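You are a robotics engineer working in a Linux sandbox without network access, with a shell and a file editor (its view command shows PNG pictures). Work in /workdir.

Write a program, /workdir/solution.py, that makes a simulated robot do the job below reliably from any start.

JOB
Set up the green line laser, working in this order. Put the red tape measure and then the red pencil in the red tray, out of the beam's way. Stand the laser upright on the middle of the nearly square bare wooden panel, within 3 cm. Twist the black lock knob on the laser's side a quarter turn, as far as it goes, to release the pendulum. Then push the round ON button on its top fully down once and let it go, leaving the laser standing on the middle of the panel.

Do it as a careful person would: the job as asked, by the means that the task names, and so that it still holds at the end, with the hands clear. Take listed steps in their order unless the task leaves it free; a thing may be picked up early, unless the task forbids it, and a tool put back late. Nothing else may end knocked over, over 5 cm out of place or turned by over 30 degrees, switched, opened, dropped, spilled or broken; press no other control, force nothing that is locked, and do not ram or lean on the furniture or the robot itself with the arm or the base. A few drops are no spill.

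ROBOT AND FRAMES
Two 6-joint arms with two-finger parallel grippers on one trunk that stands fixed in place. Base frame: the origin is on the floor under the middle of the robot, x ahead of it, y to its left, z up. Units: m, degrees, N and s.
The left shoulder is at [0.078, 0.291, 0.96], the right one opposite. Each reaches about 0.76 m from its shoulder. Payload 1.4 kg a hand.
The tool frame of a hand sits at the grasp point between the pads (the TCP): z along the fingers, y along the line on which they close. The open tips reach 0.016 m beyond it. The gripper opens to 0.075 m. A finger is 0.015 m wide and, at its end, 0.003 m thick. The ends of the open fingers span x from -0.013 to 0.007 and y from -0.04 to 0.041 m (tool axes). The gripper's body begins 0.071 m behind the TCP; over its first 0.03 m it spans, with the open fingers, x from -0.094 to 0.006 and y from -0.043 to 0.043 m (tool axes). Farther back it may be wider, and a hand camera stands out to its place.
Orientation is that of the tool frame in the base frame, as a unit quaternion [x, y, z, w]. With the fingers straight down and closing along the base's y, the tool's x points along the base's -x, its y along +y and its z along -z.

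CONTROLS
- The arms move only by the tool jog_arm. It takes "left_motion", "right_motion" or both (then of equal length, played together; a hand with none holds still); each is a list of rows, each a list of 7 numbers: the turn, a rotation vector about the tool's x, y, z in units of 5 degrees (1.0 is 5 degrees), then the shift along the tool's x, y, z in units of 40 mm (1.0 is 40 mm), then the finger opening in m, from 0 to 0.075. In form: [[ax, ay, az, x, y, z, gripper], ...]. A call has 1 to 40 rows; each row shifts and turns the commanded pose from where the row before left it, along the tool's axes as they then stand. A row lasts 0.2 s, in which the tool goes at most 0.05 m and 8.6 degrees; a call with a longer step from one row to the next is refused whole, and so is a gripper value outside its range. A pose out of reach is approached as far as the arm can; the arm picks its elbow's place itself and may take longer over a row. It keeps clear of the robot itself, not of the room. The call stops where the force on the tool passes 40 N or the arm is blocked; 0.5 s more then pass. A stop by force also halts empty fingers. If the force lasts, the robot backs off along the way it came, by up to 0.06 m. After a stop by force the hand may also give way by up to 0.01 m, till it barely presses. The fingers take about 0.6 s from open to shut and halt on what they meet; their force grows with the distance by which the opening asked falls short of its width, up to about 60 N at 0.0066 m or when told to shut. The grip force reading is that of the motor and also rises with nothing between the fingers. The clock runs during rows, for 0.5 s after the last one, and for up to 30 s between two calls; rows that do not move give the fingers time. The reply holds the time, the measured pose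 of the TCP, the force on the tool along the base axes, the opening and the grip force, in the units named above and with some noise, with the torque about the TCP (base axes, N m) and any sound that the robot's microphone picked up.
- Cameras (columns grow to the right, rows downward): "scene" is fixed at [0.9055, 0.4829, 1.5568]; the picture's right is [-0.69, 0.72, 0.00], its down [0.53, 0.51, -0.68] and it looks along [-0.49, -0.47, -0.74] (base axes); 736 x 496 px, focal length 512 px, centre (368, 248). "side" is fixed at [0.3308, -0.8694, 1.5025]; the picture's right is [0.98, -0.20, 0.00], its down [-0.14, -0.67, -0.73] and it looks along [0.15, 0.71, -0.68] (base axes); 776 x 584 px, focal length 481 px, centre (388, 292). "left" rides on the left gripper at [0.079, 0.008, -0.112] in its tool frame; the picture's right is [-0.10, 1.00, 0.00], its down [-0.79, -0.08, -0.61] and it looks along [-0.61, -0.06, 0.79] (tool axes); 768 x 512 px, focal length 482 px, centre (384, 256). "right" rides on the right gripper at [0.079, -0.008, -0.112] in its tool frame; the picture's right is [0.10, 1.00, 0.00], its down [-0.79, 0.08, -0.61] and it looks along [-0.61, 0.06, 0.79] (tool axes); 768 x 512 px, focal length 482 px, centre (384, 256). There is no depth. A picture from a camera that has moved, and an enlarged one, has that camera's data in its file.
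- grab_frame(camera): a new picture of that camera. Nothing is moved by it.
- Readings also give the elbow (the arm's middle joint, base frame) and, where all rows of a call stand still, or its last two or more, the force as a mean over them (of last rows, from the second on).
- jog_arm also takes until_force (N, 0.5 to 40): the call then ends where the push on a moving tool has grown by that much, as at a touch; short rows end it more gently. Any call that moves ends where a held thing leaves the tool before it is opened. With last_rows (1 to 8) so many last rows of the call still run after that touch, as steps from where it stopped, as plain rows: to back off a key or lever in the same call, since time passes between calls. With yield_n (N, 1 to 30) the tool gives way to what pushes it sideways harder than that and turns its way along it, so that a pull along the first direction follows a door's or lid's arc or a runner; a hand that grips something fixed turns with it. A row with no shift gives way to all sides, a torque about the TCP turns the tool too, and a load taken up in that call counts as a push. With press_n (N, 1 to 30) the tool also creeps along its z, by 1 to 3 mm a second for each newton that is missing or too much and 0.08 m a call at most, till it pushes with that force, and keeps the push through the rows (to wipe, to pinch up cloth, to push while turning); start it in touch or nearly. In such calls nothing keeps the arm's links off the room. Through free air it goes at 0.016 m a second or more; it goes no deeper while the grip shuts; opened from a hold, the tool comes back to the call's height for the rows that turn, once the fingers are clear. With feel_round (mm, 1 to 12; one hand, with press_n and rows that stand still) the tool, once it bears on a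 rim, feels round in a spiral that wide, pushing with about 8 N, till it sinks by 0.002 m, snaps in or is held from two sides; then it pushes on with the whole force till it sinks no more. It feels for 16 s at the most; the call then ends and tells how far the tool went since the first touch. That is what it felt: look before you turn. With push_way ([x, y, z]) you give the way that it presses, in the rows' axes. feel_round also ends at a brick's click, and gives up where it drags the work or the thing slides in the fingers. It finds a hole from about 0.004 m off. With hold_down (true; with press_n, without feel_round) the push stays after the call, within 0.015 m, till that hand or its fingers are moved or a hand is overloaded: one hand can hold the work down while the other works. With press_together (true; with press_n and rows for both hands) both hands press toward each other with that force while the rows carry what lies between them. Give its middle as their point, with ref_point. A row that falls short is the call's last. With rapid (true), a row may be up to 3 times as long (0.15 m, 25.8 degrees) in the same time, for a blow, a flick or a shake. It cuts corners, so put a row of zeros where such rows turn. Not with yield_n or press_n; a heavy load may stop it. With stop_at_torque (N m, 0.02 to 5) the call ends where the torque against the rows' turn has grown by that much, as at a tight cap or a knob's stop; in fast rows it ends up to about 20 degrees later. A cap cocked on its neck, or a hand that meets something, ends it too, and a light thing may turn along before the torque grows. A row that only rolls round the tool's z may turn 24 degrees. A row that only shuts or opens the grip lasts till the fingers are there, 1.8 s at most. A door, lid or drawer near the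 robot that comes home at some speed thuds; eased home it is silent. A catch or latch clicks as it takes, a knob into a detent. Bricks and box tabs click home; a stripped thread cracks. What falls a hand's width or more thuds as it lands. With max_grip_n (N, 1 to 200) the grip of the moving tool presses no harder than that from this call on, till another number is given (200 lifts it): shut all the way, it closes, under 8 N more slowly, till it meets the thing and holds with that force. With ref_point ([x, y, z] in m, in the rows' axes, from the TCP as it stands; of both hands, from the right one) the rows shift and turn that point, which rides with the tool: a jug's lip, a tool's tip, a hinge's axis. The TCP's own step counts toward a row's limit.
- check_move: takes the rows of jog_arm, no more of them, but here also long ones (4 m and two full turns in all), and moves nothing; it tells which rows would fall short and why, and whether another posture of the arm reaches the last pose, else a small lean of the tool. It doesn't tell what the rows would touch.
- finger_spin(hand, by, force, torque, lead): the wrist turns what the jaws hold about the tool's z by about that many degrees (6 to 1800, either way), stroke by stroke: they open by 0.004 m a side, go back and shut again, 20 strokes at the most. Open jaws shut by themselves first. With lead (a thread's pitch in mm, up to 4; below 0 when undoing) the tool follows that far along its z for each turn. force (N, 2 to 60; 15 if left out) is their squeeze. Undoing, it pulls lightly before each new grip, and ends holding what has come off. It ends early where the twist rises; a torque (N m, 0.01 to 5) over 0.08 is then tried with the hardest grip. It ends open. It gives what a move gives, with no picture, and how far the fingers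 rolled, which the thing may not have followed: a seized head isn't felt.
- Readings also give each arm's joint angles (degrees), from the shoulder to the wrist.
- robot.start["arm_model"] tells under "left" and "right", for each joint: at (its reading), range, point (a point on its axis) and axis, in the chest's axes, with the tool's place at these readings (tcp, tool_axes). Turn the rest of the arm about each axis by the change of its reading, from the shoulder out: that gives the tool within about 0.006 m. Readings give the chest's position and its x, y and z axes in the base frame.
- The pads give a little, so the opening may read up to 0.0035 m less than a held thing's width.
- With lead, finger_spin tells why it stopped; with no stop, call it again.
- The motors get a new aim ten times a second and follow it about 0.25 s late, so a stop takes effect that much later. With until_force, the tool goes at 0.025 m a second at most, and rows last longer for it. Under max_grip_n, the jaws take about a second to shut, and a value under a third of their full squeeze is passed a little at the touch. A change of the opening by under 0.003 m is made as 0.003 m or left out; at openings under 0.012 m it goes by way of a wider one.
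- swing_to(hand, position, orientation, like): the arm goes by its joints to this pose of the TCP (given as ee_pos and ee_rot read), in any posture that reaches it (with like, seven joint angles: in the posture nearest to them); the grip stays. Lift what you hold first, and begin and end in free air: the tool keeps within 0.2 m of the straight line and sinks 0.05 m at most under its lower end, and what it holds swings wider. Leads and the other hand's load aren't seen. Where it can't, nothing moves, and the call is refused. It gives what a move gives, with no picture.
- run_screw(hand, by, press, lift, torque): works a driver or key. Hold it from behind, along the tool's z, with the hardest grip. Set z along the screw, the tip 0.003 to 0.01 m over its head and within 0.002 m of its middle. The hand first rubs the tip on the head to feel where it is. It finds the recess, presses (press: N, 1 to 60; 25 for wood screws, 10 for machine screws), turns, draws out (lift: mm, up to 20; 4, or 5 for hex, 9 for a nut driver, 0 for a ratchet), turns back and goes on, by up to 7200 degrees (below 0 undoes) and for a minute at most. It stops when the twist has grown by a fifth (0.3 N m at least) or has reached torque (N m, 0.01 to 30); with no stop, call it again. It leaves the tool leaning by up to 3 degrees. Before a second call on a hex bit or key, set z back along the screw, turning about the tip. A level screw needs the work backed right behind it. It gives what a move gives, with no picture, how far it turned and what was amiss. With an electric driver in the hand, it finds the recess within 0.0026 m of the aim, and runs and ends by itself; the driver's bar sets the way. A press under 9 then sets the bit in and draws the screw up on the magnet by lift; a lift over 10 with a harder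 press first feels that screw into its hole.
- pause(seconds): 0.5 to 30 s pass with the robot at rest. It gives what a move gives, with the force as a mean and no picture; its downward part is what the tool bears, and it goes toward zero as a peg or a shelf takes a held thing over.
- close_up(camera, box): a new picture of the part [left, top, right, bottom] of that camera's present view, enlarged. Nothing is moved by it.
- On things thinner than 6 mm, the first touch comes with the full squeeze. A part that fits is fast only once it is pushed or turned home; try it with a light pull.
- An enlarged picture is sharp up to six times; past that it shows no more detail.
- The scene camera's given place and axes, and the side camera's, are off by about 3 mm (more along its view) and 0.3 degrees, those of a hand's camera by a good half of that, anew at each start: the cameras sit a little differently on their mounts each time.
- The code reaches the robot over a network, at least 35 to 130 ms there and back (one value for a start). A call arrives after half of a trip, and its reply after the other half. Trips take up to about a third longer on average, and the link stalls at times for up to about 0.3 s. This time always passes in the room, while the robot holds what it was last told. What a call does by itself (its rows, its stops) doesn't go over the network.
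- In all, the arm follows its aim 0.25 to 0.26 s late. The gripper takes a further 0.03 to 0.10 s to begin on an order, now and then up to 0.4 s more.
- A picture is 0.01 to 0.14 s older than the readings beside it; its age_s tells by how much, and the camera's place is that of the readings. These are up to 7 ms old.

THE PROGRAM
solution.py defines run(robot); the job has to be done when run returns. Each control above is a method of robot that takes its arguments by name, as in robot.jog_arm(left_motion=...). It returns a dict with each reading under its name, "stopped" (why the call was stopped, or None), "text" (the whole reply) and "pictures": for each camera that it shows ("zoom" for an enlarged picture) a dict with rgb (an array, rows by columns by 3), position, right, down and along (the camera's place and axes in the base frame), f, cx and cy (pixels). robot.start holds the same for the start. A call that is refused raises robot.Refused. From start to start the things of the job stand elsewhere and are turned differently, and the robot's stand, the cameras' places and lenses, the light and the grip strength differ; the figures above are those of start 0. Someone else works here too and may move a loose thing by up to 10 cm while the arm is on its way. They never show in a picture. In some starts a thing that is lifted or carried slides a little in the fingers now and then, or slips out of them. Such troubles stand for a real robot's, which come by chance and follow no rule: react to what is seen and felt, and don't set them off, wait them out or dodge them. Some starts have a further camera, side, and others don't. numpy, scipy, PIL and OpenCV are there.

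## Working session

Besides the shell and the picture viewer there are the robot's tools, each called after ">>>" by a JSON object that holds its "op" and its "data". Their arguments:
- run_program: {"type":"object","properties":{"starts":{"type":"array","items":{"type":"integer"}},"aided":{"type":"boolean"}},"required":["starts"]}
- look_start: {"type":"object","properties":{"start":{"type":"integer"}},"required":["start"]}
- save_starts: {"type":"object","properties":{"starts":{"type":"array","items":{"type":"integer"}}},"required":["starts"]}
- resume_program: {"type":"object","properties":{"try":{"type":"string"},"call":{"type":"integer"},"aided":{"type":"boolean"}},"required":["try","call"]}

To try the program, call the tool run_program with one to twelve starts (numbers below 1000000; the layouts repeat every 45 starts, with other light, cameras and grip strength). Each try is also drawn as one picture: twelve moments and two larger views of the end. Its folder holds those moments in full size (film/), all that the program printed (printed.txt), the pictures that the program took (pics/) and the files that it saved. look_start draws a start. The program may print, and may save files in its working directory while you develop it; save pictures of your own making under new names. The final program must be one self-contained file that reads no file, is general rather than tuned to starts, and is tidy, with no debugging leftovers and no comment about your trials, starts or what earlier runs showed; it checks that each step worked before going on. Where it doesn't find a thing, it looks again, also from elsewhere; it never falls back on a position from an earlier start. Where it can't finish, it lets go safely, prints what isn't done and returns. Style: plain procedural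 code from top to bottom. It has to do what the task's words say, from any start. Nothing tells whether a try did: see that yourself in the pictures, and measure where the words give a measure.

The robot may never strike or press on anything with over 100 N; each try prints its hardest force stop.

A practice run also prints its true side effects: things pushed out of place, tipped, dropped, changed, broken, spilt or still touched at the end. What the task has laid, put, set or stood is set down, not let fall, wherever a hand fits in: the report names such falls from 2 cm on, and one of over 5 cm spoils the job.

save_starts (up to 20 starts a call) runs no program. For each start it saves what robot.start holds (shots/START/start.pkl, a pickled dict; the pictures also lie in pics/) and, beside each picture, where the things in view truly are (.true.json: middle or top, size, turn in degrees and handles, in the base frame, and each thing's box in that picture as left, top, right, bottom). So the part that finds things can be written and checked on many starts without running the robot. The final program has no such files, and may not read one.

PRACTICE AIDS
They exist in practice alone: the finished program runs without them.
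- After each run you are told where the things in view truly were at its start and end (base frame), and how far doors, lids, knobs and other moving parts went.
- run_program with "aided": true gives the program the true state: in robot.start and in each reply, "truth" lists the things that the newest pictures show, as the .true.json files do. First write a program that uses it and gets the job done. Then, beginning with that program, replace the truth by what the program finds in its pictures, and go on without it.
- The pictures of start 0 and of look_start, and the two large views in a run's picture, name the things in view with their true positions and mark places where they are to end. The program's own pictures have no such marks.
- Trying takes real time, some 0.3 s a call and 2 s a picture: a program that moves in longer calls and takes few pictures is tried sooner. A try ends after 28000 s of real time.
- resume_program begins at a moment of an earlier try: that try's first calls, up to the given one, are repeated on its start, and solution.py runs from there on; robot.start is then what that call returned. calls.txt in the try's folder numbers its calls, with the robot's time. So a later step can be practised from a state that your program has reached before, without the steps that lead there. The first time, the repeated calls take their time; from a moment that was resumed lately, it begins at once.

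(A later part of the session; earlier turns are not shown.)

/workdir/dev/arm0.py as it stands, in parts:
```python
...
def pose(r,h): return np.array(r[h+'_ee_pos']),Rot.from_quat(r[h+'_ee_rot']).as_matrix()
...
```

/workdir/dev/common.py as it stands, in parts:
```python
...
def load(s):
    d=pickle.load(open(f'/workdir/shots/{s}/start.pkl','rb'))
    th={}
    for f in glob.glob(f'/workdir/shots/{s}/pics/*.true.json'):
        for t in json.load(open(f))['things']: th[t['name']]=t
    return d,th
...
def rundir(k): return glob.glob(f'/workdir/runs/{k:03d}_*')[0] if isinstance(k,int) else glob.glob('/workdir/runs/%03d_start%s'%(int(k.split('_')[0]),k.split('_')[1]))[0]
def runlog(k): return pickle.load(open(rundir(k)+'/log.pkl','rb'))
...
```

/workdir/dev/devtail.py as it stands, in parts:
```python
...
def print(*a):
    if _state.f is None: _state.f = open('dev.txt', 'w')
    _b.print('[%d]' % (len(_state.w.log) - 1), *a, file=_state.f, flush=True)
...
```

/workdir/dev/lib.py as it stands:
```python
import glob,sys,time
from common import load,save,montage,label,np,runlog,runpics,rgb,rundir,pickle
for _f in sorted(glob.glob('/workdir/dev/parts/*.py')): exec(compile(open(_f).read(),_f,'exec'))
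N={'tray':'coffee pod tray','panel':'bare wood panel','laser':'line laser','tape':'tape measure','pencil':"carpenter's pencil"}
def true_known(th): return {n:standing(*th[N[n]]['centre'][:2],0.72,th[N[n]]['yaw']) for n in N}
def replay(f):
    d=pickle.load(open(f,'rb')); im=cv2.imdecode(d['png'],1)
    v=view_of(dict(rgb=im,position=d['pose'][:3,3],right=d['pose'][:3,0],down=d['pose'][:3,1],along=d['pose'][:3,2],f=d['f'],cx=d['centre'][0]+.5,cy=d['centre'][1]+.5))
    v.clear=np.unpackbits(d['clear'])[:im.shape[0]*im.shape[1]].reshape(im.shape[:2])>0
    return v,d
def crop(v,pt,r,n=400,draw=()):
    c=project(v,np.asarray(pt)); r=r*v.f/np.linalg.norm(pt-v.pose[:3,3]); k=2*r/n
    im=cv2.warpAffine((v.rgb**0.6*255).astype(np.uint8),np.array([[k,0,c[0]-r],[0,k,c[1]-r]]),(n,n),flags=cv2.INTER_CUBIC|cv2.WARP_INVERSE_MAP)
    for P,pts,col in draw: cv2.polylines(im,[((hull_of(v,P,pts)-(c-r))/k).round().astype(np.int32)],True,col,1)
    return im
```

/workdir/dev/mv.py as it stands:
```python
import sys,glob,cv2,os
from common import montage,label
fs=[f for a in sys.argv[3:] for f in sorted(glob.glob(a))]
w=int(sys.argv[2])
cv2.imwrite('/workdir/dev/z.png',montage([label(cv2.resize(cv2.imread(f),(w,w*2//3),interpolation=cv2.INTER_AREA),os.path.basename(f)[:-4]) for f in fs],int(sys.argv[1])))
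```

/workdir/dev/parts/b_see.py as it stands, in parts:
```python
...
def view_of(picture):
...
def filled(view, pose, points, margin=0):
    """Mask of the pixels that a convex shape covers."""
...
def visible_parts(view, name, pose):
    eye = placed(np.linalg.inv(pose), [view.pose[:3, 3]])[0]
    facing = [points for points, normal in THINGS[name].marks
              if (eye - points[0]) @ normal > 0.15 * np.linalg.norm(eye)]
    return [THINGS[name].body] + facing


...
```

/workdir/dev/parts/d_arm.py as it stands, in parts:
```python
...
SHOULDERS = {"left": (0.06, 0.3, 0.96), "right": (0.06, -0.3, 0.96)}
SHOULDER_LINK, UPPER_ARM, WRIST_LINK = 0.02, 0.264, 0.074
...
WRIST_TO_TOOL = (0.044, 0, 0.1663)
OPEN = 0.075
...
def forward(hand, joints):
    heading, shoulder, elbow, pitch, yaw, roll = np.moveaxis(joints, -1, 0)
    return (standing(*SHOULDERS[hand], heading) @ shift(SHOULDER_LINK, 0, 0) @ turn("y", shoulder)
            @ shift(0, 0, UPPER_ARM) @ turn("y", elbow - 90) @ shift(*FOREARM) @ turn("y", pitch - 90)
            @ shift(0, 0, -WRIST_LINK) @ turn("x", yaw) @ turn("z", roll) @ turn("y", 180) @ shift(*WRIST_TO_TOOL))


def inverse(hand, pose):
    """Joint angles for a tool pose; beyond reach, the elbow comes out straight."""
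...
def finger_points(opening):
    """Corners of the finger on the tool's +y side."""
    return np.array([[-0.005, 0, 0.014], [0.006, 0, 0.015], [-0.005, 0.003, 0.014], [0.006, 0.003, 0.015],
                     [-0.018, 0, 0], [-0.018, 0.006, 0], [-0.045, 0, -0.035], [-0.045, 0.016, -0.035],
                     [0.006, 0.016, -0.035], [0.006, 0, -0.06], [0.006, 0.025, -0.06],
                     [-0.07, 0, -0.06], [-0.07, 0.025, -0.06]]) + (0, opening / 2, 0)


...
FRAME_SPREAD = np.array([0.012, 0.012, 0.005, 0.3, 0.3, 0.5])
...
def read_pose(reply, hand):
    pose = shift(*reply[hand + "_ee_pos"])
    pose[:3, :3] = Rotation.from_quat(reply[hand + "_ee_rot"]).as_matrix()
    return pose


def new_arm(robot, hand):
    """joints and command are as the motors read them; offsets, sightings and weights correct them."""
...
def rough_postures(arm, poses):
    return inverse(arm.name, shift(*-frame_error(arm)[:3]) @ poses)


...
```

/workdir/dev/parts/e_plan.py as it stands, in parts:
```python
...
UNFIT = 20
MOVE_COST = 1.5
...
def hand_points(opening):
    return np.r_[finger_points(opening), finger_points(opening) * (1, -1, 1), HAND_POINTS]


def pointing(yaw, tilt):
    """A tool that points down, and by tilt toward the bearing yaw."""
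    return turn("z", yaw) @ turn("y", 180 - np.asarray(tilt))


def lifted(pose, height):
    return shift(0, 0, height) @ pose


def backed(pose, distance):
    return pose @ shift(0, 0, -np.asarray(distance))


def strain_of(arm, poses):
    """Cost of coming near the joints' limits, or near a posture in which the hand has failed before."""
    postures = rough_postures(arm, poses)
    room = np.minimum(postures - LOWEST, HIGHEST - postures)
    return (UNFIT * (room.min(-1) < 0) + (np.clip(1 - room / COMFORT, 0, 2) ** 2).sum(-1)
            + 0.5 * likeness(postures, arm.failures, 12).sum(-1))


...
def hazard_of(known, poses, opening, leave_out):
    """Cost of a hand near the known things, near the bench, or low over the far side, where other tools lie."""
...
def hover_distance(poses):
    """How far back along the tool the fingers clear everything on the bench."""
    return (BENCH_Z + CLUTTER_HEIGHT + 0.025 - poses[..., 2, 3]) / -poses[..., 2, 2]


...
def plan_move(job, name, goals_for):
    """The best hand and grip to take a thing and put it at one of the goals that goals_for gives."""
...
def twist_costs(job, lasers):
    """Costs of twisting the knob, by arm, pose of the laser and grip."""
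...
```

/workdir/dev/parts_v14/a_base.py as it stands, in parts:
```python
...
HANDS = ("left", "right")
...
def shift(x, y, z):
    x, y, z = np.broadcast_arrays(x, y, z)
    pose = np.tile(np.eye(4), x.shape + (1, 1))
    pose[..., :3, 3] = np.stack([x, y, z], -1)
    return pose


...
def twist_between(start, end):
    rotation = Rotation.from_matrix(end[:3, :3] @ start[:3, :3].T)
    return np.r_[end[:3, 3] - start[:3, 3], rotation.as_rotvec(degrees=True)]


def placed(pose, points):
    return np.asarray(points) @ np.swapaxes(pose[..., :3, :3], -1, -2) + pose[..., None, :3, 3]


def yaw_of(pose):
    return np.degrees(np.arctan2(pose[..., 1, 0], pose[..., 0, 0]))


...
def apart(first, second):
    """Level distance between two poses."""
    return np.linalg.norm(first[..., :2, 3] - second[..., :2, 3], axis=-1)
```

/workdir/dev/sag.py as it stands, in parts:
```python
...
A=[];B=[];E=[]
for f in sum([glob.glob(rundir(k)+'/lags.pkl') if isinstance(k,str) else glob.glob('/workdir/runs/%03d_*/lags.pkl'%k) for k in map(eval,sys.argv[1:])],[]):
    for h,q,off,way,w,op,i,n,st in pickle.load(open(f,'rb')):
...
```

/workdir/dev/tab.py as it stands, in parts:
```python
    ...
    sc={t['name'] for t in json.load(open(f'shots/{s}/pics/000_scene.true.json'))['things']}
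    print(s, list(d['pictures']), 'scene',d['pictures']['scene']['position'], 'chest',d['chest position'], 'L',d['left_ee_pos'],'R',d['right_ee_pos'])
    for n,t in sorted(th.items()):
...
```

View /workdir/dev/z.png

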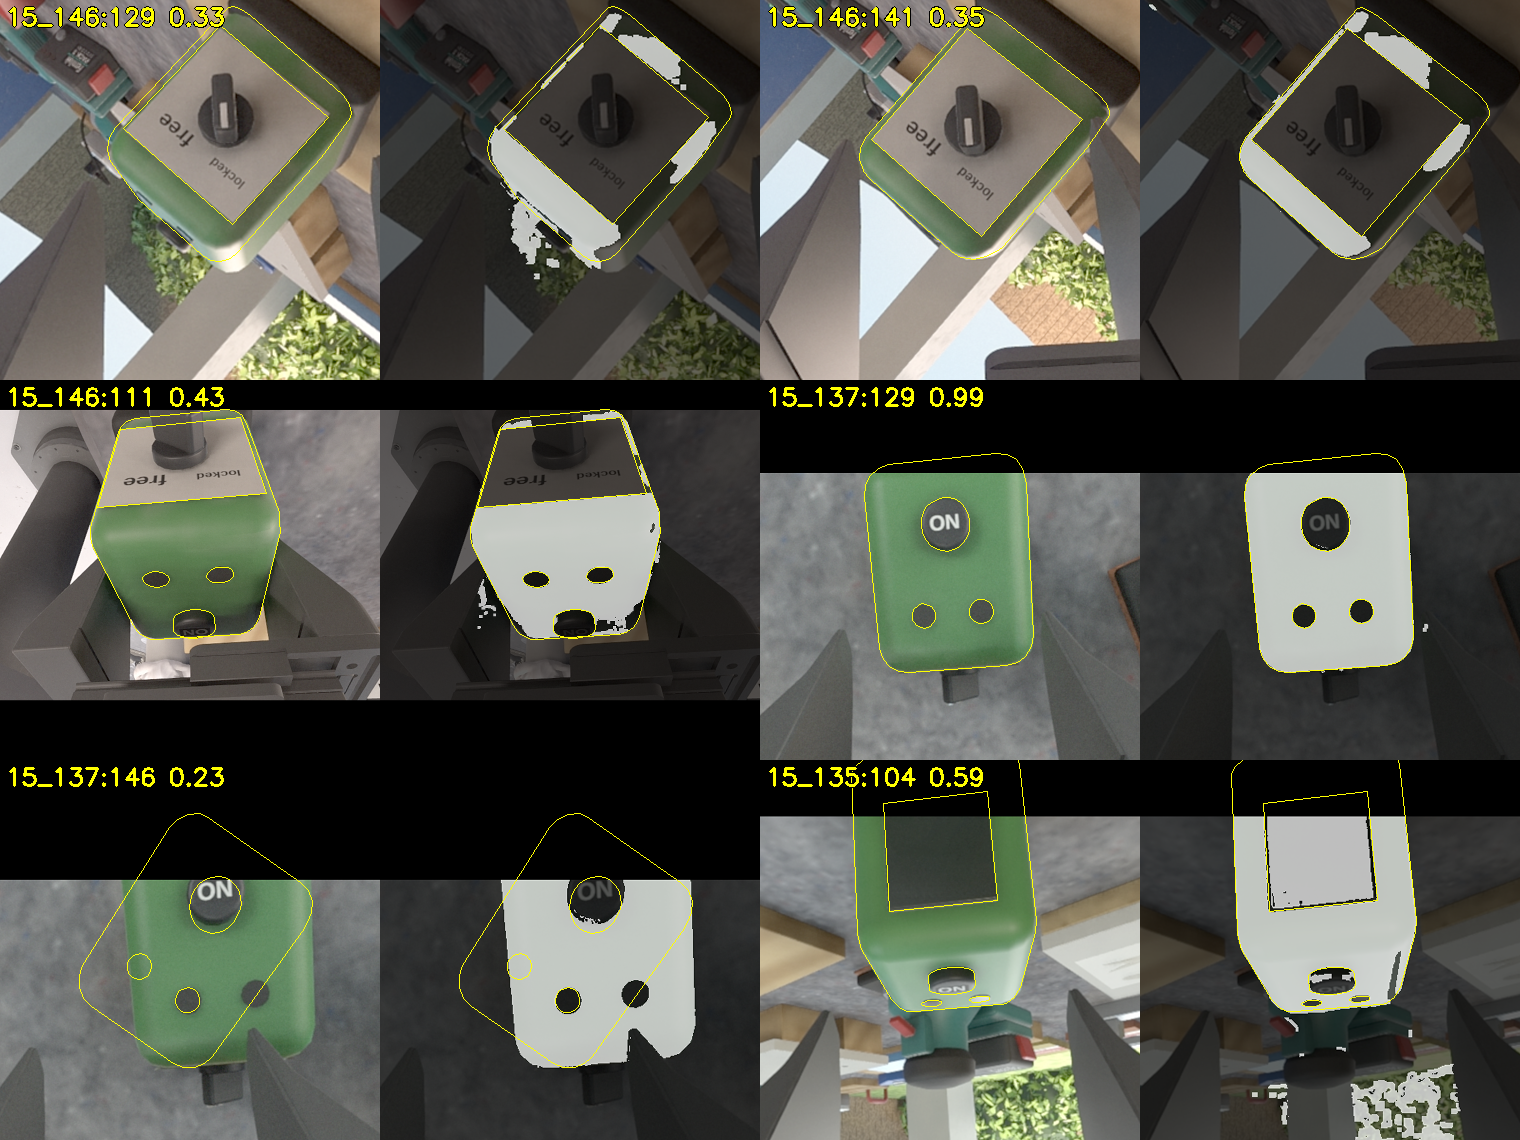

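```bash
cd /workdir/dev && export OMP_NUM_THREADS=1; cat > tplan.py <<'E'
from lib import *
def mkjob(s):
    d,th=load(s); robot=SimpleNamespace(start=d)
    job=SimpleNamespace(known=true_known(th),arms={h:new_arm(robot,h) for h in HANDS}); job.laser_home=job.known['laser']
    return job
def tilt_yaw(a): z=a[:3,2]; return round(np.degrees(np.arccos(-z[2]))*np.sign(-a[2,0]))
if __name__=='__main__':
  for s in range(int(sys.argv[1]),int(sys.argv[2])):
    job=mkjob(s); o='%2d'%s
    for n in ('tape','pencil'):
        p=plan_move(job,n,tray_goals); o+=' | %s %.1f t%d e%d'%(p.arm.name[0],p.cost,tilt_yaw(p.aim),rough_postures(p.arm,job.known[n]@p.aim)[2]); job.known[n]=p.goal
    for k in range(4):
        p=plan_move(job,'laser',twist_goals); tc=twist_costs(job,job.known['laser'][None]).min()
        if apart(job.known['laser'],job.known['panel'])<0.01 and tc<min(p.cost+MOVE_COST,UNFIT): o+=' | twist %.1f'%tc; break
        o+=' | L%s %.1f t%d e%d'%(p.arm.name[0],p.cost,tilt_yaw(p.aim),rough_postures(p.arm,job.known['laser']@p.aim)[2]); job.known['laser']=p.goal
    print(o,flush=True)
E
(python tplan.py 0 23 > o1.txt & python tplan.py 23 45 > o2.txt; wait); cat o1.txt o2.txt; cat > t11.py <<'E'
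from tplan import *
import __main__
job=mkjob(int(sys.argv[1])); name='laser'; arm=job.arms['left']
for n in ('tape','pencil'): job.known[n]=job.known['tray']
np.set_printoptions(precision=1)
for yaw in (-90,90):
  for tilt in range(-60,73,12):
    tip = -placed(pointing(0, tilt), finger_points(0))[..., 2].min(-1)
    T=job.known[name]@shift(0,0,0.05+tip)@pointing(yaw,tilt)
    print(yaw,tilt,rough_postures(arm,T),'strain %.1f hover %.1f lift %.1f haz %.1f'%(strain_of(arm,T),strain_of(arm,backed(T,hover_distance(T))),strain_of(arm,lifted(T,0.048)),hazard_of(job.known,T,OPEN,(name,'panel'))),rough_postures(arm,backed(T,hover_distance(T))))
E
python t11.py 2
```

```text
 0 | r 0.2 t32 e104 | r 0.7 t30 e103 | Ll 3.1 t36 e94 | Lr 1.2 t54 e57 | twist 0.1
 1 | r 0.9 t24 e68 | r 0.8 t30 e117 | Ll 1.7 t6 e62 | twist 0.8
 2 | r 0.9 t32 e121 | r 0.6 t30 e98 | Ll 1.3 t42 e56 | twist 0.2
 3 | r 0.4 t32 e116 | r 1.4 t30 e59 | Ll 2.2 t-6 e75 | twist 0.3
 4 | r 0.4 t32 e121 | r 2.0 t20 e55 | Ll 0.7 t30 e61 | twist 0.3
 5 | r 0.6 t32 e100 | r 0.5 t30 e115 | Ll 2.5 t30 e125 | Lr 1.2 t24 e59 | twist 0.5
 6 | r 0.8 t40 e67 | r 1.4 t20 e87 | Ll 1.4 t36 e62 | twist 0.0
 7 | r 0.2 t32 e105 | r 0.8 t30 e117 | Ll 2.4 t12 e72 | twist 0.3
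 8 | r 0.7 t24 e61 | r 0.9 t30 e132 | Ll 2.7 t30 e76 | Lr 0.8 t24 e67 | twist 0.5
 9 | r 0.3 t24 e127 | r 1.1 t20 e86 | Ll 3.6 t54 e112 | Lr 0.9 t42 e62 | twist 0.0
10 | r 1.0 t24 e108 | r 1.5 t30 e90 | Ll 0.2 t30 e66 | twist 0.1
11 | r 0.6 t32 e128 | r 0.6 t30 e97 | Ll 1.7 t12 e90 | twist 0.3
12 | r 0.5 t24 e119 | r 0.8 t20 e120 | Ll 2.6 t24 e102 | Lr 1.0 t30 e65 | twist 0.3
13 | r 0.7 t32 e111 | r 0.7 t30 e93 | Ll 0.5 t24 e84 | twist 0.2
14 | r 0.8 t24 e81 | r 54.9 t50 e13 | Ll 0.3 t30 e81 | twist 0.1
15 | r 0.8 t32 e118 | r 0.6 t30 e118 | Ll 0.5 t24 e126 | twist 0.3
16 | r 0.3 t32 e112 | r 0.7 t30 e103 | Ll 0.4 t36 e108 | twist 0.0
17 | r 0.9 t32 e107 | r 0.9 t30 e109 | Ll 0.5 t24 e127 | twist 0.3
18 | r 0.6 t32 e98 | r 0.7 t20 e118 | Ll 1.8 t-6 e121 | twist 0.6
19 | r 1.0 t32 e64 | r 0.8 t20 e89 | Ll 0.5 t48 e94 | twist 0.0
20 | r 0.2 t32 e91 | r 1.1 t20 e92 | Ll 1.8 t60 e49 | twist 0.0
21 | r 0.7 t24 e131 | r 0.7 t20 e74 | Ll 0.8 t18 e113 | twist 0.3
22 | r 0.5 t32 e73 | r 1.1 t30 e80 | Ll 0.3 t30 e111 | twist 0.2
23 | r 0.7 t32 e108 | r 0.6 t30 e107 | Ll 1.0 t24 e98 | twist 0.3
24 | r 0.6 t24 e68 | r 0.7 t30 e97 | Ll 1.0 t12 e102 | twist 0.5
25 | r 0.6 t32 e69 | r 0.6 t30 e80 | Ll 3.3 t36 e119 | Lr 1.1 t54 e57 | twist 0.1
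26 | r 0.4 t24 e132 | r 0.7 t30 e119 | Lr 2.8 t42 e52 | twist 1.4
27 | r 1.8 t0 e143 | r 2.1 t10 e141 | Lr 0.8 t6 e89 | twist 0.1
28 | r 1.0 t24 e79 | r 0.8 t20 e106 | Ll 1.1 t24 e105 | twist 0.1
29 | r 0.9 t32 e91 | r 0.7 t30 e62 | Ll 5.4 t18 e93 | Ll 0.7 t30 e89 | twist 0.0
30 | r 1.0 t32 e114 | r 0.5 t30 e130 | Ll 2.4 t24 e76 | Lr 1.1 t12 e70 | twist 0.4
31 | r 1.3 t32 e71 | r 0.5 t30 e112 | Ll 4.1 t42 e56 | Lr 0.9 t42 e64 | twist 0.3
32 | r 0.6 t24 e58 | r 0.9 t20 e121 | Ll 0.4 t30 e81 | twist 0.1
33 | r 0.4 t24 e106 | r 1.5 t30 e59 | Ll 1.3 t18 e125 | twist 0.7
34 | r 0.7 t24 e105 | r 0.8 t20 e112 | Ll 0.7 t18 e115 | twist 0.4
35 | r 0.7 t32 e110 | r 1.6 t30 e93 | Ll 4.5 t54 e127 | Lr 1.2 t54 e58 | twist 0.2
36 | r 0.4 t32 e126 | r 23.1 t50 e48 | Ll 3.8 t36 e121 | Lr 1.1 t54 e61 | twist 0.2
37 | r 0.5 t32 e98 | r 5.1 t40 e44 | Ll 0.6 t42 e58 | twist 0.1
38 | r 0.8 t32 e121 | r 0.5 t30 e90 | Ll 1.1 t24 e107 | twist 0.1
39 | r 1.2 t40 e66 | r 0.6 t30 e78 | Ll 0.6 t30 e72 | twist 0.1
40 | r 0.9 t32 e131 | r 1.0 t30 e60 | Ll 1.2 t6 e99 | twist 0.8
41 | r 0.2 t32 e117 | r 1.6 t30 e78 | Ll 0.5 t30 e104 | twist 0.0
42 | r 0.8 t24 e101 | r 1.0 t30 e138 | Ll 1.0 t24 e117 | twist 0.3
43 | r 0.7 t32 e111 | r 0.5 t30 e125 | Ll 0.8 t36 e61 | twist 0.2
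44 | r 0.7 t32 e115 | r 0.6 t30 e106 | Ll 0.3 t24 e106 | twist 0.2
-90 -60 [-18.5  73.6  57.3  46.5  60.  -93. ] strain 0.1 hover 26.7 lift 0.0 haz 0.3 [-32.1  87.3  13.8  98.9  57.9 -66.9]
-90 -48 [-17.   71.2  58.2  47.3  47.9 -94.5] strain 0.0 hover 0.8 lift 0.0 haz 0.3 [-28.   69.2  41.8  77.7  47.4 -78.2]
-90 -36 [-14.8  67.6  58.   50.6  35.8 -96.4] strain 0.0 hover 0.2 lift 0.1 haz 0.3 [-21.9  61.8  49.2  70.3  36.  -87.7]
-90 -24 [-11.9  65.8  55.5  55.2  23.7 -98.9] strain 0.1 hover 0.3 lift 0.2 haz 0.3 [-16.2  59.8  47.4  71.1  23.9 -94.2]
-90 -12 [  -8.5   66.3   49.9   61.4   11.8 -101.7] strain 0.3 hover 1.0 lift 0.5 haz 0.3 [-10.5  62.1  38.4  77.4  11.8 -99.7]
-90 0 [  -4.9   69.9   39.7   70.4   -0.  -105.1] strain 0.9 hover 25.5 lift 22.2 haz 0.2 [  -4.9   73.2   13.8   93.    -0.  -105.1]
-90 12 [  -1.2   82.1   13.8   88.1  -11.4 -109.2] strain 25.0 hover 27.1 lift 26.0 haz 0.2 [   0.6   73.4   13.8   97.2  -11.2 -111. ]
-90 24 [   2.4   82.6   13.8   93.2  -22.1 -114.3] strain 26.6 hover 28.7 lift 27.8 haz 0.3 [   6.    74.5   13.8  102.7  -21.5 -118.1]
-90 36 [   5.7   84.2   13.8   99.5  -32.  -120.8] strain 29.2 hover 30.6 lift 29.2 haz 0.5 [  11.1   76.7   13.8  110.1  -30.2 -126.7]
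-90 48 [   8.6   86.7   13.8  107.6  -40.7 -129.2] strain 30.7 hover 30.7 lift 30.7 haz 0.9 [  16.3   79.8   13.8  119.8  -36.8 -137.7]
-90 60 [  11.    90.1   13.8  117.9  -47.9 -140.2] strain 30.7 hover 30.7 lift 30.7 haz 1.5 [  22.1   83.6   13.8  131.9  -40.  -151. ]
-90 72 [  12.9   94.3   13.8  131.   -53.  -154.4] strain 30.7 hover 30.7 lift 30.7 haz 6.8 [  30.1   87.8   13.8  145.5  -37.6 -165.5]
90 -60 [ 14.6  95.5  13.8 115.2 -45.5  36. ] strain 26.8 hover 26.7 lift 26.7 haz 1.9 [ 22.9  89.8  13.8 126.2 -39.4  28.3]
90 -48 [ 13.5  93.2  13.8 104.5 -38.3  45.3] strain 26.7 hover 26.7 lift 26.7 haz 1.8 [ 20.5  85.9  13.8 116.1 -34.4  38. ]
90 -36 [ 12.   89.8  13.8  97.5 -29.9  52.4] strain 26.3 hover 26.7 lift 26.7 haz 1.2 [ 16.8  82.2  13.8 107.5 -28.1  47.2]
90 -24 [  9.8  86.9  13.8  91.8 -20.7  57.9] strain 25.0 hover 26.7 lift 26.1 haz 0.7 [ 13.   79.   13.8 100.9 -20.   54.6]
90 -12 [  7.1  84.6  13.8  87.2 -10.7  62.3] strain 24.2 hover 25.9 lift 25.1 haz 0.5 [  8.8  76.2  13.8  95.9 -10.5  60.7]
90 0 [ 4.  83.  13.8 83.3  0.  66. ] strain 23.6 hover 25.1 lift 24.4 haz 0.3 [ 4.  74.1 13.8 92.1  0.  66. ]
90 12 [ 0.5 77.3 23.4 75.  11.2 69.1] strain 21.9 hover 24.6 lift 23.9 haz 0.3 [-1.3 72.8 13.8 89.5 11.4 70.9]
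90 24 [-3.2 67.4 43.7 61.6 22.9 71.7] strain 0.4 hover 21.6 lift 0.9 haz 0.3 [-7.1 63.9 31.4 79.1 23.4 76. ]
90 36 [-6.9 63.8 53.2 53.6 34.9 73.9] strain 0.1 hover 0.5 lift 0.3 haz 0.3 [-13.7  58.9  43.1  73.4  35.7  82.2]
90 48 [-10.4  62.9  59.1  47.5  47.1  75.8] strain 0.0 hover 0.7 lift 0.1 haz 0.3 [-21.1  60.8  43.2  77.3  48.   91.7]
90 60 [-13.5  64.2  62.5  42.2  59.4  77.2] strain 0.0 hover 27.5 lift 0.0 haz 0.5 [-30.6  78.8  13.8 105.2  58.3 110.6]
90 72 [-16.1  67.1  64.2  36.7  71.6  77.4] strain 0.3 hover 30.7 lift 0.3 haz 5.2 [-45.7  85.4  13.8 134.   59.  147.3]
```

```bash
cd /workdir/dev && export OMP_NUM_THREADS=1; cat > t12.py <<'E'
from tplan import *
import builtins
job=mkjob(2); v,d=replay(glob.glob(rundir('15_137')+'/r123*')[0]); job.known=d['known']; print({k:(p[:3,3].round(3),round(yaw_of(p))) for k,p in job.known.items()}); job.laser_home=job.known['laser']
for fx in (0,-0.005,-0.01,-0.015,-0.02,-0.03):
    for arm in job.arms.values():
        arm.weights=np.array([[fx,0,0,0,0,0]])/FRAME_SPREAD**2; arm.postures=np.full((1,6),999.)
    p=plan_move(job,'laser',twist_goals); print(fx,p.cost,tilt_yaw(p.aim),rough_postures(p.arm,job.known['laser']@p.aim).round(), p.spin)
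L=pickle.load(open(rundir('15_137')+'/lags.pkl','rb')); R=runlog('15_137')
for l in L:
    if l[0]=='left' and l[6] in (122,125,128,130): print(l[6],l[1].round(1),R[l[6]][2]['left_joint angles'],R[l[6]][2]['left_ee_pos'])
E
python t12.py; awk -F'[][]' '$2>=20 && $2<=34 || $2>=121 && $2<=131' ../runs/015_start137/dev.txt | grep -v mount| cut -c1-130
```

```text
{'tape': (array([ 0.596, -0.447,  0.724]), -15), 'tray': (array([ 0.533, -0.424,  0.72 ]), 0), 'pencil': (array([ 0.533, -0.391,  0.724]), 15), 'panel': (array([0.497, 0.059, 0.72 ]), -15), 'laser': (array([0.587, 0.297, 0.722]), -19)}
0 1.2209881727409693 42 [-9. 62. 58. 51. 41. 76.] -33.278922112104595
-0.005 1.4371633541881685 42 [-9. 63. 55. 52. 41. 76.] -33.278922112104595
-0.01 1.7687509402592072 42 [-9. 65. 52. 54. 41. 76.] -40.778922112104595
-0.015 2.423289423352635 -30 [-13.  70.  49.  57.  30. -97.] -33.278922112104595
-0.02 2.965132735767063 -30 [-13.  72.  46.  59.  30. -97.] -33.278922112104595
-0.03 14.878890699781955 48 [-10.  72.  40.  58.  47.  76.] -40.778922112104595
122 [-18.4  70.1  29.5  80.5  30.  -91. ] [18.4, 71.0, 0.0, 29.3, 83.7, 119.7, -90.5] [0.5802, 0.2541, 0.8648]
125 [-17.5  72.2  27.7  79.4  29.4 -92.5] [17.7, 72.0, 0.0, 28.9, 82.2, 119.1, -92.5] [0.586, 0.2572, 0.8561]
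128 [-16.4  72.6  29.7  77.5  29.6 -92.5] [16.4, 72.1, 0.0, 31.4, 80.1, 119.1, -92.6] [0.586, 0.269, 0.8451]
130 [-16.5  72.1  30.5  75.9  29.6 -93. ] [16.5, 72.0, 0.0, 31.4, 79.0, 119.2, -92.9] [0.5898, 0.2673, 0.8456]
[28]   located 108 of 135
[28]   miss [-8.2 -4.5  5.1 -1.  -4.  -0. ] 108
[31]   located 87 of 95
[31]   miss [-1.1 -0.7 -0.6 -0.  -0.2 -0.6] 87
[34]   located 227 of 240
[34]   miss [-0.9 -0.  -0.2 -0.6 -0.2 -0.2] 227
[123]   located 70 of 101
[123]   miss [-7.5  3.1 -3.6  0.3 -0.6  0.4] 70
[123] confirm laser f482 1.0 [-2.4  1.9 -0.3 -0.4] [0.5846 0.2988] 0.7217 -19.6
[126]   located 74 of 90
[126]   miss [-0.8 -1.9 -0.2  0.1  0.1 -0.2] 74
[126] confirm laser f482 1.0 [ 0.4  1.3 -0.4  0.3] [0.5851 0.3001] 0.7214 -19.3
[129]   located 67 of 75
[129]   miss [-0.7 -1.   0.2 -0.1 -0.1 -0.1] 67
[129] confirm laser f482 0.99 [-0.3 -0.3 -0.1  0. ] [0.5848 0.2998] 0.7213 -19.3
[129]    settle [ 0.1 -3.3  1.5] [-0.09 -0.03 -0.24 -0.53 -0.06 -0.34]
[130]    settle [0.2 0.9 0.6] [-0.03  0.51 -1.14  1.12 -0.03  0.1 ]
[131] pinch failed [ 12.3   7.2 -50.1]
```

```bash
cd /workdir/dev && export OMP_NUM_THREADS=1; cat > t12.py <<'E'
from tplan import *
L=pickle.load(open(rundir('15_137')+'/lags.pkl','rb')); R=runlog('15_137')
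q=[l[1] for l in L if l[0]=='left' and l[6]==128][0]
print(forward('left',q).round(3)); print(read_pose(R[128][2],'left').round(3), inverse('left',read_pose(R[128][2],'left')))
v,d=replay(glob.glob(rundir('15_137')+'/r129*')[0]); P=d['out'][1]
arm=new_arm(SimpleNamespace(start=load(2)[0]),'left')
T=v.pose@np.linalg.inv(arm.mount); print(T.round(3), inverse('left',T))
E
python t12.py; cat ../runs/015_start137/pics/000_scene.json
```

```text
[[ 0.286  0.947  0.143  0.599]
 [ 0.821 -0.32   0.473  0.266]
 [ 0.494 -0.018 -0.869  0.849]
 [ 0.     0.     0.     1.   ]]
[[ 0.319  0.944  0.086  0.586]
 [ 0.815 -0.32   0.483  0.269]
 [ 0.484 -0.084 -0.871  0.845]
 [ 0.     0.     0.     1.   ]] [-16.4856  72.1482  31.2505  80.168   29.2174 -92.5422]
[[ 0.287  0.946  0.153  0.569]
 [ 0.818 -0.325  0.475  0.267]
 [ 0.499 -0.011 -0.867  0.845]
 [ 0.     0.     0.     1.   ]] [-17.4368  59.1867  56.8766  63.6751  29.9437 -91.7517]
{"position": [1.1234, -0.4912, 1.4311], "right": [0.5118, 0.8591, 0.0], "down": [0.5071, -0.3021, -0.8072], "along": [-0.6934, 0.4131, -0.5903], "f": 614.2, "cx": 368.0, "cy": 248.0, "age_s": 0.079}
```

```bash
cd /workdir/dev && export OMP_NUM_THREADS=1; cat > t13.py <<'E'
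from lib import *
import os
np.set_printoptions(precision=1,suppress=True)
for rd in sorted(glob.glob('/workdir/runs/01[345]_*')):
    R=pickle.load(open(rd+'/log.pkl','rb')); out={}
    mount={h:np.linalg.inv(read_pose(R[0][2],h))@view_of(dict(R[0][2]['pictures'][h],rgb=np.zeros((4,4,3)))).pose for h in HANDS}
    for f in sorted(glob.glob(rd+'/r*.pkl')):
        i=int(os.path.basename(f)[1:4]); h=R[i][1].get('camera')
        if h not in HANDS: continue
        d=pickle.load(open(f,'rb')); T=d['pose']@np.linalg.inv(mount[h]); Q=read_pose(R[i-1][2],h)
        def wrist(T):
            q=inverse(h,T); x,y,z=T[:3,3]-T[:3,:3]@WRIST_TO_TOOL-SHOULDERS[h]; s=np.radians(q[1]+q[2]+q[3]-180)
            return np.hypot(np.hypot(x,y)-0.02+WRIST_LINK*np.sin(s),z+WRIST_LINK*np.cos(s))
        out.setdefault(h,[]).append(np.r_[twist_between(Q,T)*[1000,1000,1000,1,1,1],(wrist(T)-wrist(Q))*1000])
    print(rd[14:].ljust(13),*[f'{h[0]} {np.median(a,0)} min {np.min(a,0)[6]:.0f}' for h,a in sorted(out.items())])
E
python t13.py
```

```text
013_start104  l [ 5.1  2.1 -4.3  2.3  1.2 -0.3 10.7] min 9 r [ 4.3 -7.  -6.6 -0.5  3.3  1.3 16.4] min 15
013_start126  l [-5.5  7.1 -0.8  0.5  0.4  1.2 -3.7] min -22 r [-3.6 -5.7 -6.2 -1.   1.9  2.2  3.1] min -1
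013_start127  l [-1.5  6.2 -6.2 -0.2  1.7  1.6  3.4] min 2 r [ 0.2  2.2 -1.7 -1.1  0.  -0.5  1.6] min 0
013_start93   l [ -8.8  -2.4   3.4  -0.9  -4.   -1.4 -19.7] min -20 r [-6.7 -1.6  1.3 -0.  -0.9  0.4 -8.3] min -11
014_start110  l [ 1.6 -1.  -5.3  0.7  0.7  0.4  5.8] min 5 r [ 0.2 -0.1  6.1  0.9 -2.3 -0.9 -8.7] min -10
014_start117  r [-0.8 13.4 -0.6  0.1  0.4  0.5 -5.2] min -12
014_start133  l [ -4.3   9.   11.   -4.4  -1.6   1.6 -19.1] min -21 r [ 3.2 -2.3 -1.3  2.7  1.4 -4.7  7.6] min 5
014_start95   l [ 0.1 -6.4 -1.4  0.1  0.5  0.4  4.4] min 4 r [ 0.8 -6.   0.2 -1.2 -1.3  1.8 -4.9] min -9
014_start96   r [-10.9   0.9   3.8   0.5  -1.2   1.4 -14.7] min -15
014_start97   l [ -8.2  -6.7   1.    0.8  -1.5   2.5 -13.7] min -14 r [ -7.8  -0.2   6.2  -2.   -3.2   2.  -14.2] min -17
014_start98   l [-0.6 -0.4 -0.1  1.4  0.7 -1.5  4.3] min 4 r [ -6.8 -10.6  -2.8  -3.2   1.3   1.8   1.7] min -3
014_start99   r [ 1.6  8.5  3.3 -1.2 -0.9 -2.5 -4.6] min -9
015_start117  r [ 0.9 13.9 -1.9  0.5  0.3  0.6 -9.1] min -12
015_start135  l [ -1.8  -1.3   3.6  -0.1  -2.6  -0.2 -10.3] min -12 r [-0.2 -7.8 -7.1  1.3  3.6 -3.1  8.8] min 2
015_start136  l [-1.5 -6.8 -6.1  1.9  0.8  1.2  5.4] min -0 r [ -2.7  -3.    3.8   1.3  -1.8   2.  -13. ] min -14
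015_start137  l [-16.4  -1.4   0.   -0.9  -4.3  -0.1 -29.3] min -42 r [ -6.4   5.3   5.5   1.7  -3.1  -0.5 -16. ] min -17
015_start145  l [ -4.8  -4.3   3.6  -2.2  -1.8   0.3 -12.1] min -12 r [-3.  -3.4  2.  -0.8 -1.4  0.4 -6.6] min -8
015_start146  l [-12.3   2.    2.9   0.1  -1.2   0.5 -15. ] min -18 r [-6.3  2.   0.9 -1.2 -1.  -0.5 -5.2] min -9
015_start96   l [-4.6  0.8 -1.   2.6 -1.1 -2.6 -2.9] min -5 r [-10.8  -0.2   3.4   0.7  -1.2   1.3 -13.2] min -15
015_start99   l [ 1.   4.7 -2.5  2.1  1.9 -2.1  2.3] min -3 r [ 2.5  8.2  3.3 -1.2 -1.5 -2.5 -2.5] min -8
```

```bash
cd /workdir/dev && export OMP_NUM_THREADS=1; cat > t14.py <<'E'
from lib import *
def gap(T):
    p=placed(T,hand_points(OPEN)); lo,hi=np.array([-0.08,-0.43,0.81]),np.array([0.16,0.43,0.855])
    g=np.linalg.norm(np.maximum(np.maximum(lo-p,p-hi),0),axis=1); k=g.argmin(); return g[k].round(3),p[k].round(3),hand_points(OPEN)[k]
for run in ('15_117','14_117'):
  R=runlog(run)
  for i,(n,kw,r) in enumerate(R):
    if n=='jog_arm' and 'right_motion' in kw:
        g=gap(read_pose(r,'right'))
        if g[0]<0.03 and i<90: print(run,i,'STOP' if 'out of reach' in r['text'] else '',*g,r['right_joint angles'])
E
python t14.py; python mv.py 2 700 ../runs/015_start117/film/*0[56]*.png; ls ../runs/015_start117/film | head -20
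```

```text
15_117 44  0.029 [ 0.142 -0.458  0.858] [ 0.006  -0.0405  0.015 ] [-62.3, -2.2, 0.0, 131.6, 49.3, 90.6, 40.3]
15_117 45  0.029 [ 0.142 -0.459  0.858] [ 0.006  -0.0405  0.015 ] [-62.3, -2.2, 0.0, 131.6, 49.3, 90.7, 40.3]
15_117 47  0.02 [ 0.122 -0.45   0.851] [ 0.006  -0.0625 -0.06  ] [-62.4, 11.4, 0.0, 140.4, 28.4, 89.9, 40.9]
15_117 48  0.019 [ 0.122 -0.449  0.851] [ 0.006  -0.0625 -0.06  ] [-62.3, 11.5, 0.0, 140.4, 28.3, 89.9, 41.0]
15_117 50  0.022 [ 0.123 -0.452  0.837] [ 0.006  -0.0625 -0.06  ] [-62.5, 14.2, 0.0, 141.3, 24.0, 89.9, 40.8]
15_117 51  0.022 [ 0.123 -0.452  0.837] [ 0.006  -0.0625 -0.06  ] [-62.5, 14.2, 0.0, 141.3, 24.0, 89.9, 40.9]
15_117 53  0.018 [ 0.178 -0.403  0.84 ] [ 0.067 -0.02  -0.1  ] [-62.5, 22.7, 0.0, 142.7, 14.1, 90.0, 40.7]
15_117 54  0.018 [ 0.178 -0.402  0.84 ] [ 0.067 -0.02  -0.1  ] [-62.5, 22.8, 0.0, 142.7, 14.1, 89.9, 40.6]
15_117 55  0.027 [ 0.132 -0.457  0.858] [ 0.006  -0.0535 -0.035 ] [-62.6, 5.5, 0.0, 137.1, 36.5, 90.1, 40.3]
15_117 75  0.002 [ 0.162 -0.358  0.852] [ 0.092 -0.02  -0.1  ] [-34.8, 12.3, 0.0, 145.0, 12.5, 92.4, 14.1]
15_117 76  0.002 [ 0.162 -0.358  0.852] [ 0.092 -0.02  -0.1  ] [-34.8, 12.3, 0.0, 145.0, 12.5, 92.4, 14.1]
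15_117 78 STOP 0.002 [ 0.162 -0.358  0.853] [ 0.092 -0.02  -0.1  ] [-34.8, 12.3, 0.0, 145.0, 12.5, 92.4, 14.1]
15_117 79  0.002 [ 0.162 -0.358  0.853] [ 0.092 -0.02  -0.1  ] [-34.8, 12.3, 0.0, 145.0, 12.5, 92.4, 14.1]
15_117 83 STOP 0.011 [ 0.171 -0.432  0.855] [ 0.006  -0.0535 -0.035 ] [-34.8, -11.5, 0.0, 152.2, 23.5, 92.1, 13.7]
15_117 86 STOP 0.011 [ 0.17  -0.432  0.854] [ 0.006  -0.0535 -0.035 ] [-34.8, -11.5, 0.0, 152.2, 23.5, 92.1, 13.7]
15_117 89 STOP 0.01 [ 0.17  -0.432  0.854] [ 0.006  -0.0535 -0.035 ] [-34.8, -11.5, 0.0, 152.2, 23.5, 92.1, 13.7]
14_117 49  0.029 [ 0.143 -0.458  0.857] [ 0.006  -0.0405  0.015 ] [-62.0, -1.9, 0.0, 131.6, 49.1, 90.7, 40.3]
14_117 50  0.028 [ 0.143 -0.458  0.857] [ 0.006  -0.0405  0.015 ] [-62.0, -1.9, 0.0, 131.6, 49.1, 90.7, 40.3]
14_117 52  0.019 [ 0.121 -0.449  0.851] [ 0.006  -0.0625 -0.06  ] [-62.3, 11.3, 0.0, 140.6, 28.3, 89.7, 40.1]
14_117 53  0.019 [ 0.121 -0.449  0.851] [ 0.006  -0.0625 -0.06  ] [-62.5, 11.3, 0.0, 140.7, 28.2, 89.7, 40.1]
14_117 55  0.023 [ 0.123 -0.453  0.836] [ 0.006  -0.0625 -0.06  ] [-62.6, 14.3, 0.0, 141.2, 23.8, 89.9, 40.4]
14_117 56  0.023 [ 0.123 -0.453  0.836] [ 0.006  -0.0625 -0.06  ] [-62.6, 14.3, 0.0, 141.2, 23.8, 89.8, 40.4]
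14_117 58  0.024 [ 0.12  -0.454  0.838] [ 0.006  -0.0625 -0.06  ] [-62.9, 13.7, 0.0, 141.4, 23.9, 90.3, 39.9]
14_117 59  0.015 [ 0.175 -0.402  0.84 ] [ 0.067 -0.02  -0.1  ] [-63.1, 22.7, 0.0, 143.2, 13.7, 89.9, 40.1]
14_117 60  0.015 [ 0.175 -0.402  0.84 ] [ 0.067 -0.02  -0.1  ] [-63.1, 22.9, 0.0, 143.2, 13.8, 89.7, 40.1]
14_117 61  0.027 [ 0.131 -0.457  0.857] [ 0.006  -0.0535 -0.035 ] [-62.5, 5.1, 0.0, 137.8, 35.5, 90.0, 40.0]
00_0s.png
01_4s.png
02_7s.png
03_16s.png
04_31s.png
05_45s.png
06_57s.png
07_70s.png
08_76s.png
09_88s.png
10_100s.png
11_108s.png
```

```bash
cd /workdir/dev && export OMP_NUM_THREADS=1; cat > t15.py <<'E'
from lib import *
import os
np.set_printoptions(precision=2,suppress=True)
def cast(v):
    g=(v.hsv[...,1]<0.3)&(v.hsv[...,2]>0.12)&(v.hsv[...,2]<0.95)
    p=v.smooth[g]; return np.median(p/p.mean(1,keepdims=True),0)
for rd in sorted(glob.glob('/workdir/runs/01[345]_*')):
    R=pickle.load(open(rd+'/log.pkl','rb')); out={}
    for f in sorted(glob.glob(rd+'/r*.pkl')):
        i=int(os.path.basename(f)[1:4]); h=R[i][1].get('camera')
        if h not in HANDS: continue
        v,d=replay(f)
        if d['name']!='laser' or d['out'][0]<0.3: continue
        P=d['out'][1]; parts=visible_parts(v,'laser',P)
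        m=filled(v,P,parts[0])&v.clear
        for p in parts[1:]: m&=~filled(v,P,p,3)
        m=ndimage.binary_erosion(m,iterations=3)
        if m.sum()<300: continue
        c=cast(v); hs=cv2.cvtColor(np.float32(v.smooth/c),cv2.COLOR_RGB2HSV)
        out.setdefault(h,[]).append(np.r_[np.percentile(v.hsv[m][:,0],[10,50,90]),np.percentile(hs[m][:,0],[10,50,90]),c*100,d['out'][0]*100])
    for h,a in out.items():
        a=np.array(a); print(rd[14:].ljust(13),h[0],'raw',a[:,0].min().round(),a[:,1].mean().round(),a[:,2].max().round(),'wb',a[:,3].min().round(),a[:,4].mean().round(),a[:,5].max().round(),'cast',a[:,6:9].mean(0).round(),a[:,6:9].std(0).round(),'match',a[:,9].min().round(),np.median(a[:,9]).round())
E
python t15.py
```

```text
013_start104  l raw 80.0 114.0 132.0 wb 84.0 118.0 146.0 cast [102. 100.  98.] [0. 0. 1.] match 68.0 84.0
013_start126  l raw 108.0 125.0 135.0 wb 107.0 122.0 130.0 cast [ 99.  98. 103.] [0. 0. 0.] match 51.0 89.0
013_start126  r raw 109.0 129.0 143.0 wb 101.0 120.0 136.0 cast [ 97.  99. 104.] [1. 0. 2.] match 86.0 89.0
013_start127  l raw 109.0 120.0 146.0 wb 109.0 122.0 153.0 cast [101. 100.  99.] [1. 0. 1.] match 86.0 91.0
013_start127  r raw 81.0 98.0 114.0 wb 95.0 109.0 127.0 cast [107.  99.  95.] [0. 0. 1.] match 83.0 85.0
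013_start93   l raw 85.0 110.0 115.0 wb 109.0 119.0 125.0 cast [106.  97.  97.] [0. 0. 1.] match 76.0 86.0
013_start93   r raw 98.0 115.0 133.0 wb 101.0 118.0 133.0 cast [102.  98. 100.] [1. 0. 2.] match 84.0 94.0
014_start110  l raw 110.0 122.0 135.0 wb 114.0 124.0 136.0 cast [101. 100.  99.] [1. 0. 1.] match 88.0 92.0
014_start110  r raw 85.0 109.0 120.0 wb 93.0 116.0 128.0 cast [104.  98.  97.] [1. 0. 1.] match 54.0 69.0
014_start133  l raw 70.0 107.0 131.0 wb 81.0 113.0 136.0 cast [103.  99.  97.] [0. 0. 1.] match 80.0 90.0
014_start133  r raw 103.0 118.0 122.0 wb 107.0 122.0 125.0 cast [103.  99.  98.] [0. 0. 0.] match 87.0 92.0
014_start95   l raw 111.0 126.0 151.0 wb 106.0 120.0 134.0 cast [ 96. 100. 104.] [0. 0. 0.] match 71.0 98.0
014_start95   r raw 94.0 119.0 175.0 wb 96.0 119.0 173.0 cast [101.  99. 100.] [1. 0. 1.] match 62.0 86.0
014_start97   l raw 90.0 119.0 136.0 wb 91.0 116.0 131.0 cast [ 99.  99. 102.] [1. 0. 1.] match 54.0 86.0
014_start97   r raw 110.0 125.0 128.0 wb 108.0 123.0 125.0 cast [ 99.  99. 102.] [0. 0. 0.] match 96.0 99.0
014_start98   l raw 110.0 122.0 160.0 wb 106.0 116.0 153.0 cast [ 96.  99. 104.] [1. 0. 1.] match 64.0 100.0
014_start98   r raw 83.0 114.0 125.0 wb 94.0 118.0 128.0 cast [102.  99.  99.] [1. 0. 1.] match 62.0 89.0
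015_start135  l raw 103.0 116.0 134.0 wb 103.0 118.0 148.0 cast [100. 102.  98.] [1. 0. 1.] match 59.0 67.0
015_start135  r raw 102.0 124.0 136.0 wb 94.0 123.0 139.0 cast [100. 101.  99.] [3. 0. 4.] match 85.0 95.0
015_start136  l raw 103.0 123.0 131.0 wb 103.0 121.0 128.0 cast [100.  98. 102.] [0. 0. 0.] match 68.0 94.0
015_start136  r raw 77.0 98.0 120.0 wb 93.0 115.0 137.0 cast [107.  98.  96.] [1. 0. 2.] match 67.0 84.0
015_start137  l raw 109.0 119.0 123.0 wb 111.0 119.0 126.0 cast [ 99. 102.  99.] [1. 0. 1.] match 33.0 97.0
015_start145  l raw 84.0 111.0 180.0 wb 79.0 115.0 212.0 cast [100. 102.  99.] [1. 0. 2.] match 72.0 85.0
015_start145  r raw 106.0 119.0 126.0 wb 113.0 126.0 131.0 cast [104. 100.  96.] [0. 0. 0.] match 81.0 83.0
015_start146  l raw 63.0 102.0 148.0 wb 84.0 113.0 162.0 cast [107.  98.  95.] [1. 0. 0.] match 32.0 61.0
015_start96   l raw 80.0 110.0 156.0 wb 83.0 114.0 169.0 cast [102. 100.  98.] [1. 0. 1.] match 74.0 92.0
015_start96   r raw 99.0 110.0 116.0 wb 113.0 122.0 128.0 cast [108.  99.  93.] [0. 0. 0.] match 71.0 75.0
015_start99   l raw 74.0 110.0 120.0 wb 82.0 115.0 128.0 cast [104.  99.  97.] [1. 0. 1.] match 75.0 90.0
015_start99   r raw 100.0 120.0 129.0 wb 105.0 122.0 130.0 cast [102.  99.  99.] [0. 0. 1.] match 79.0 91.0
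```

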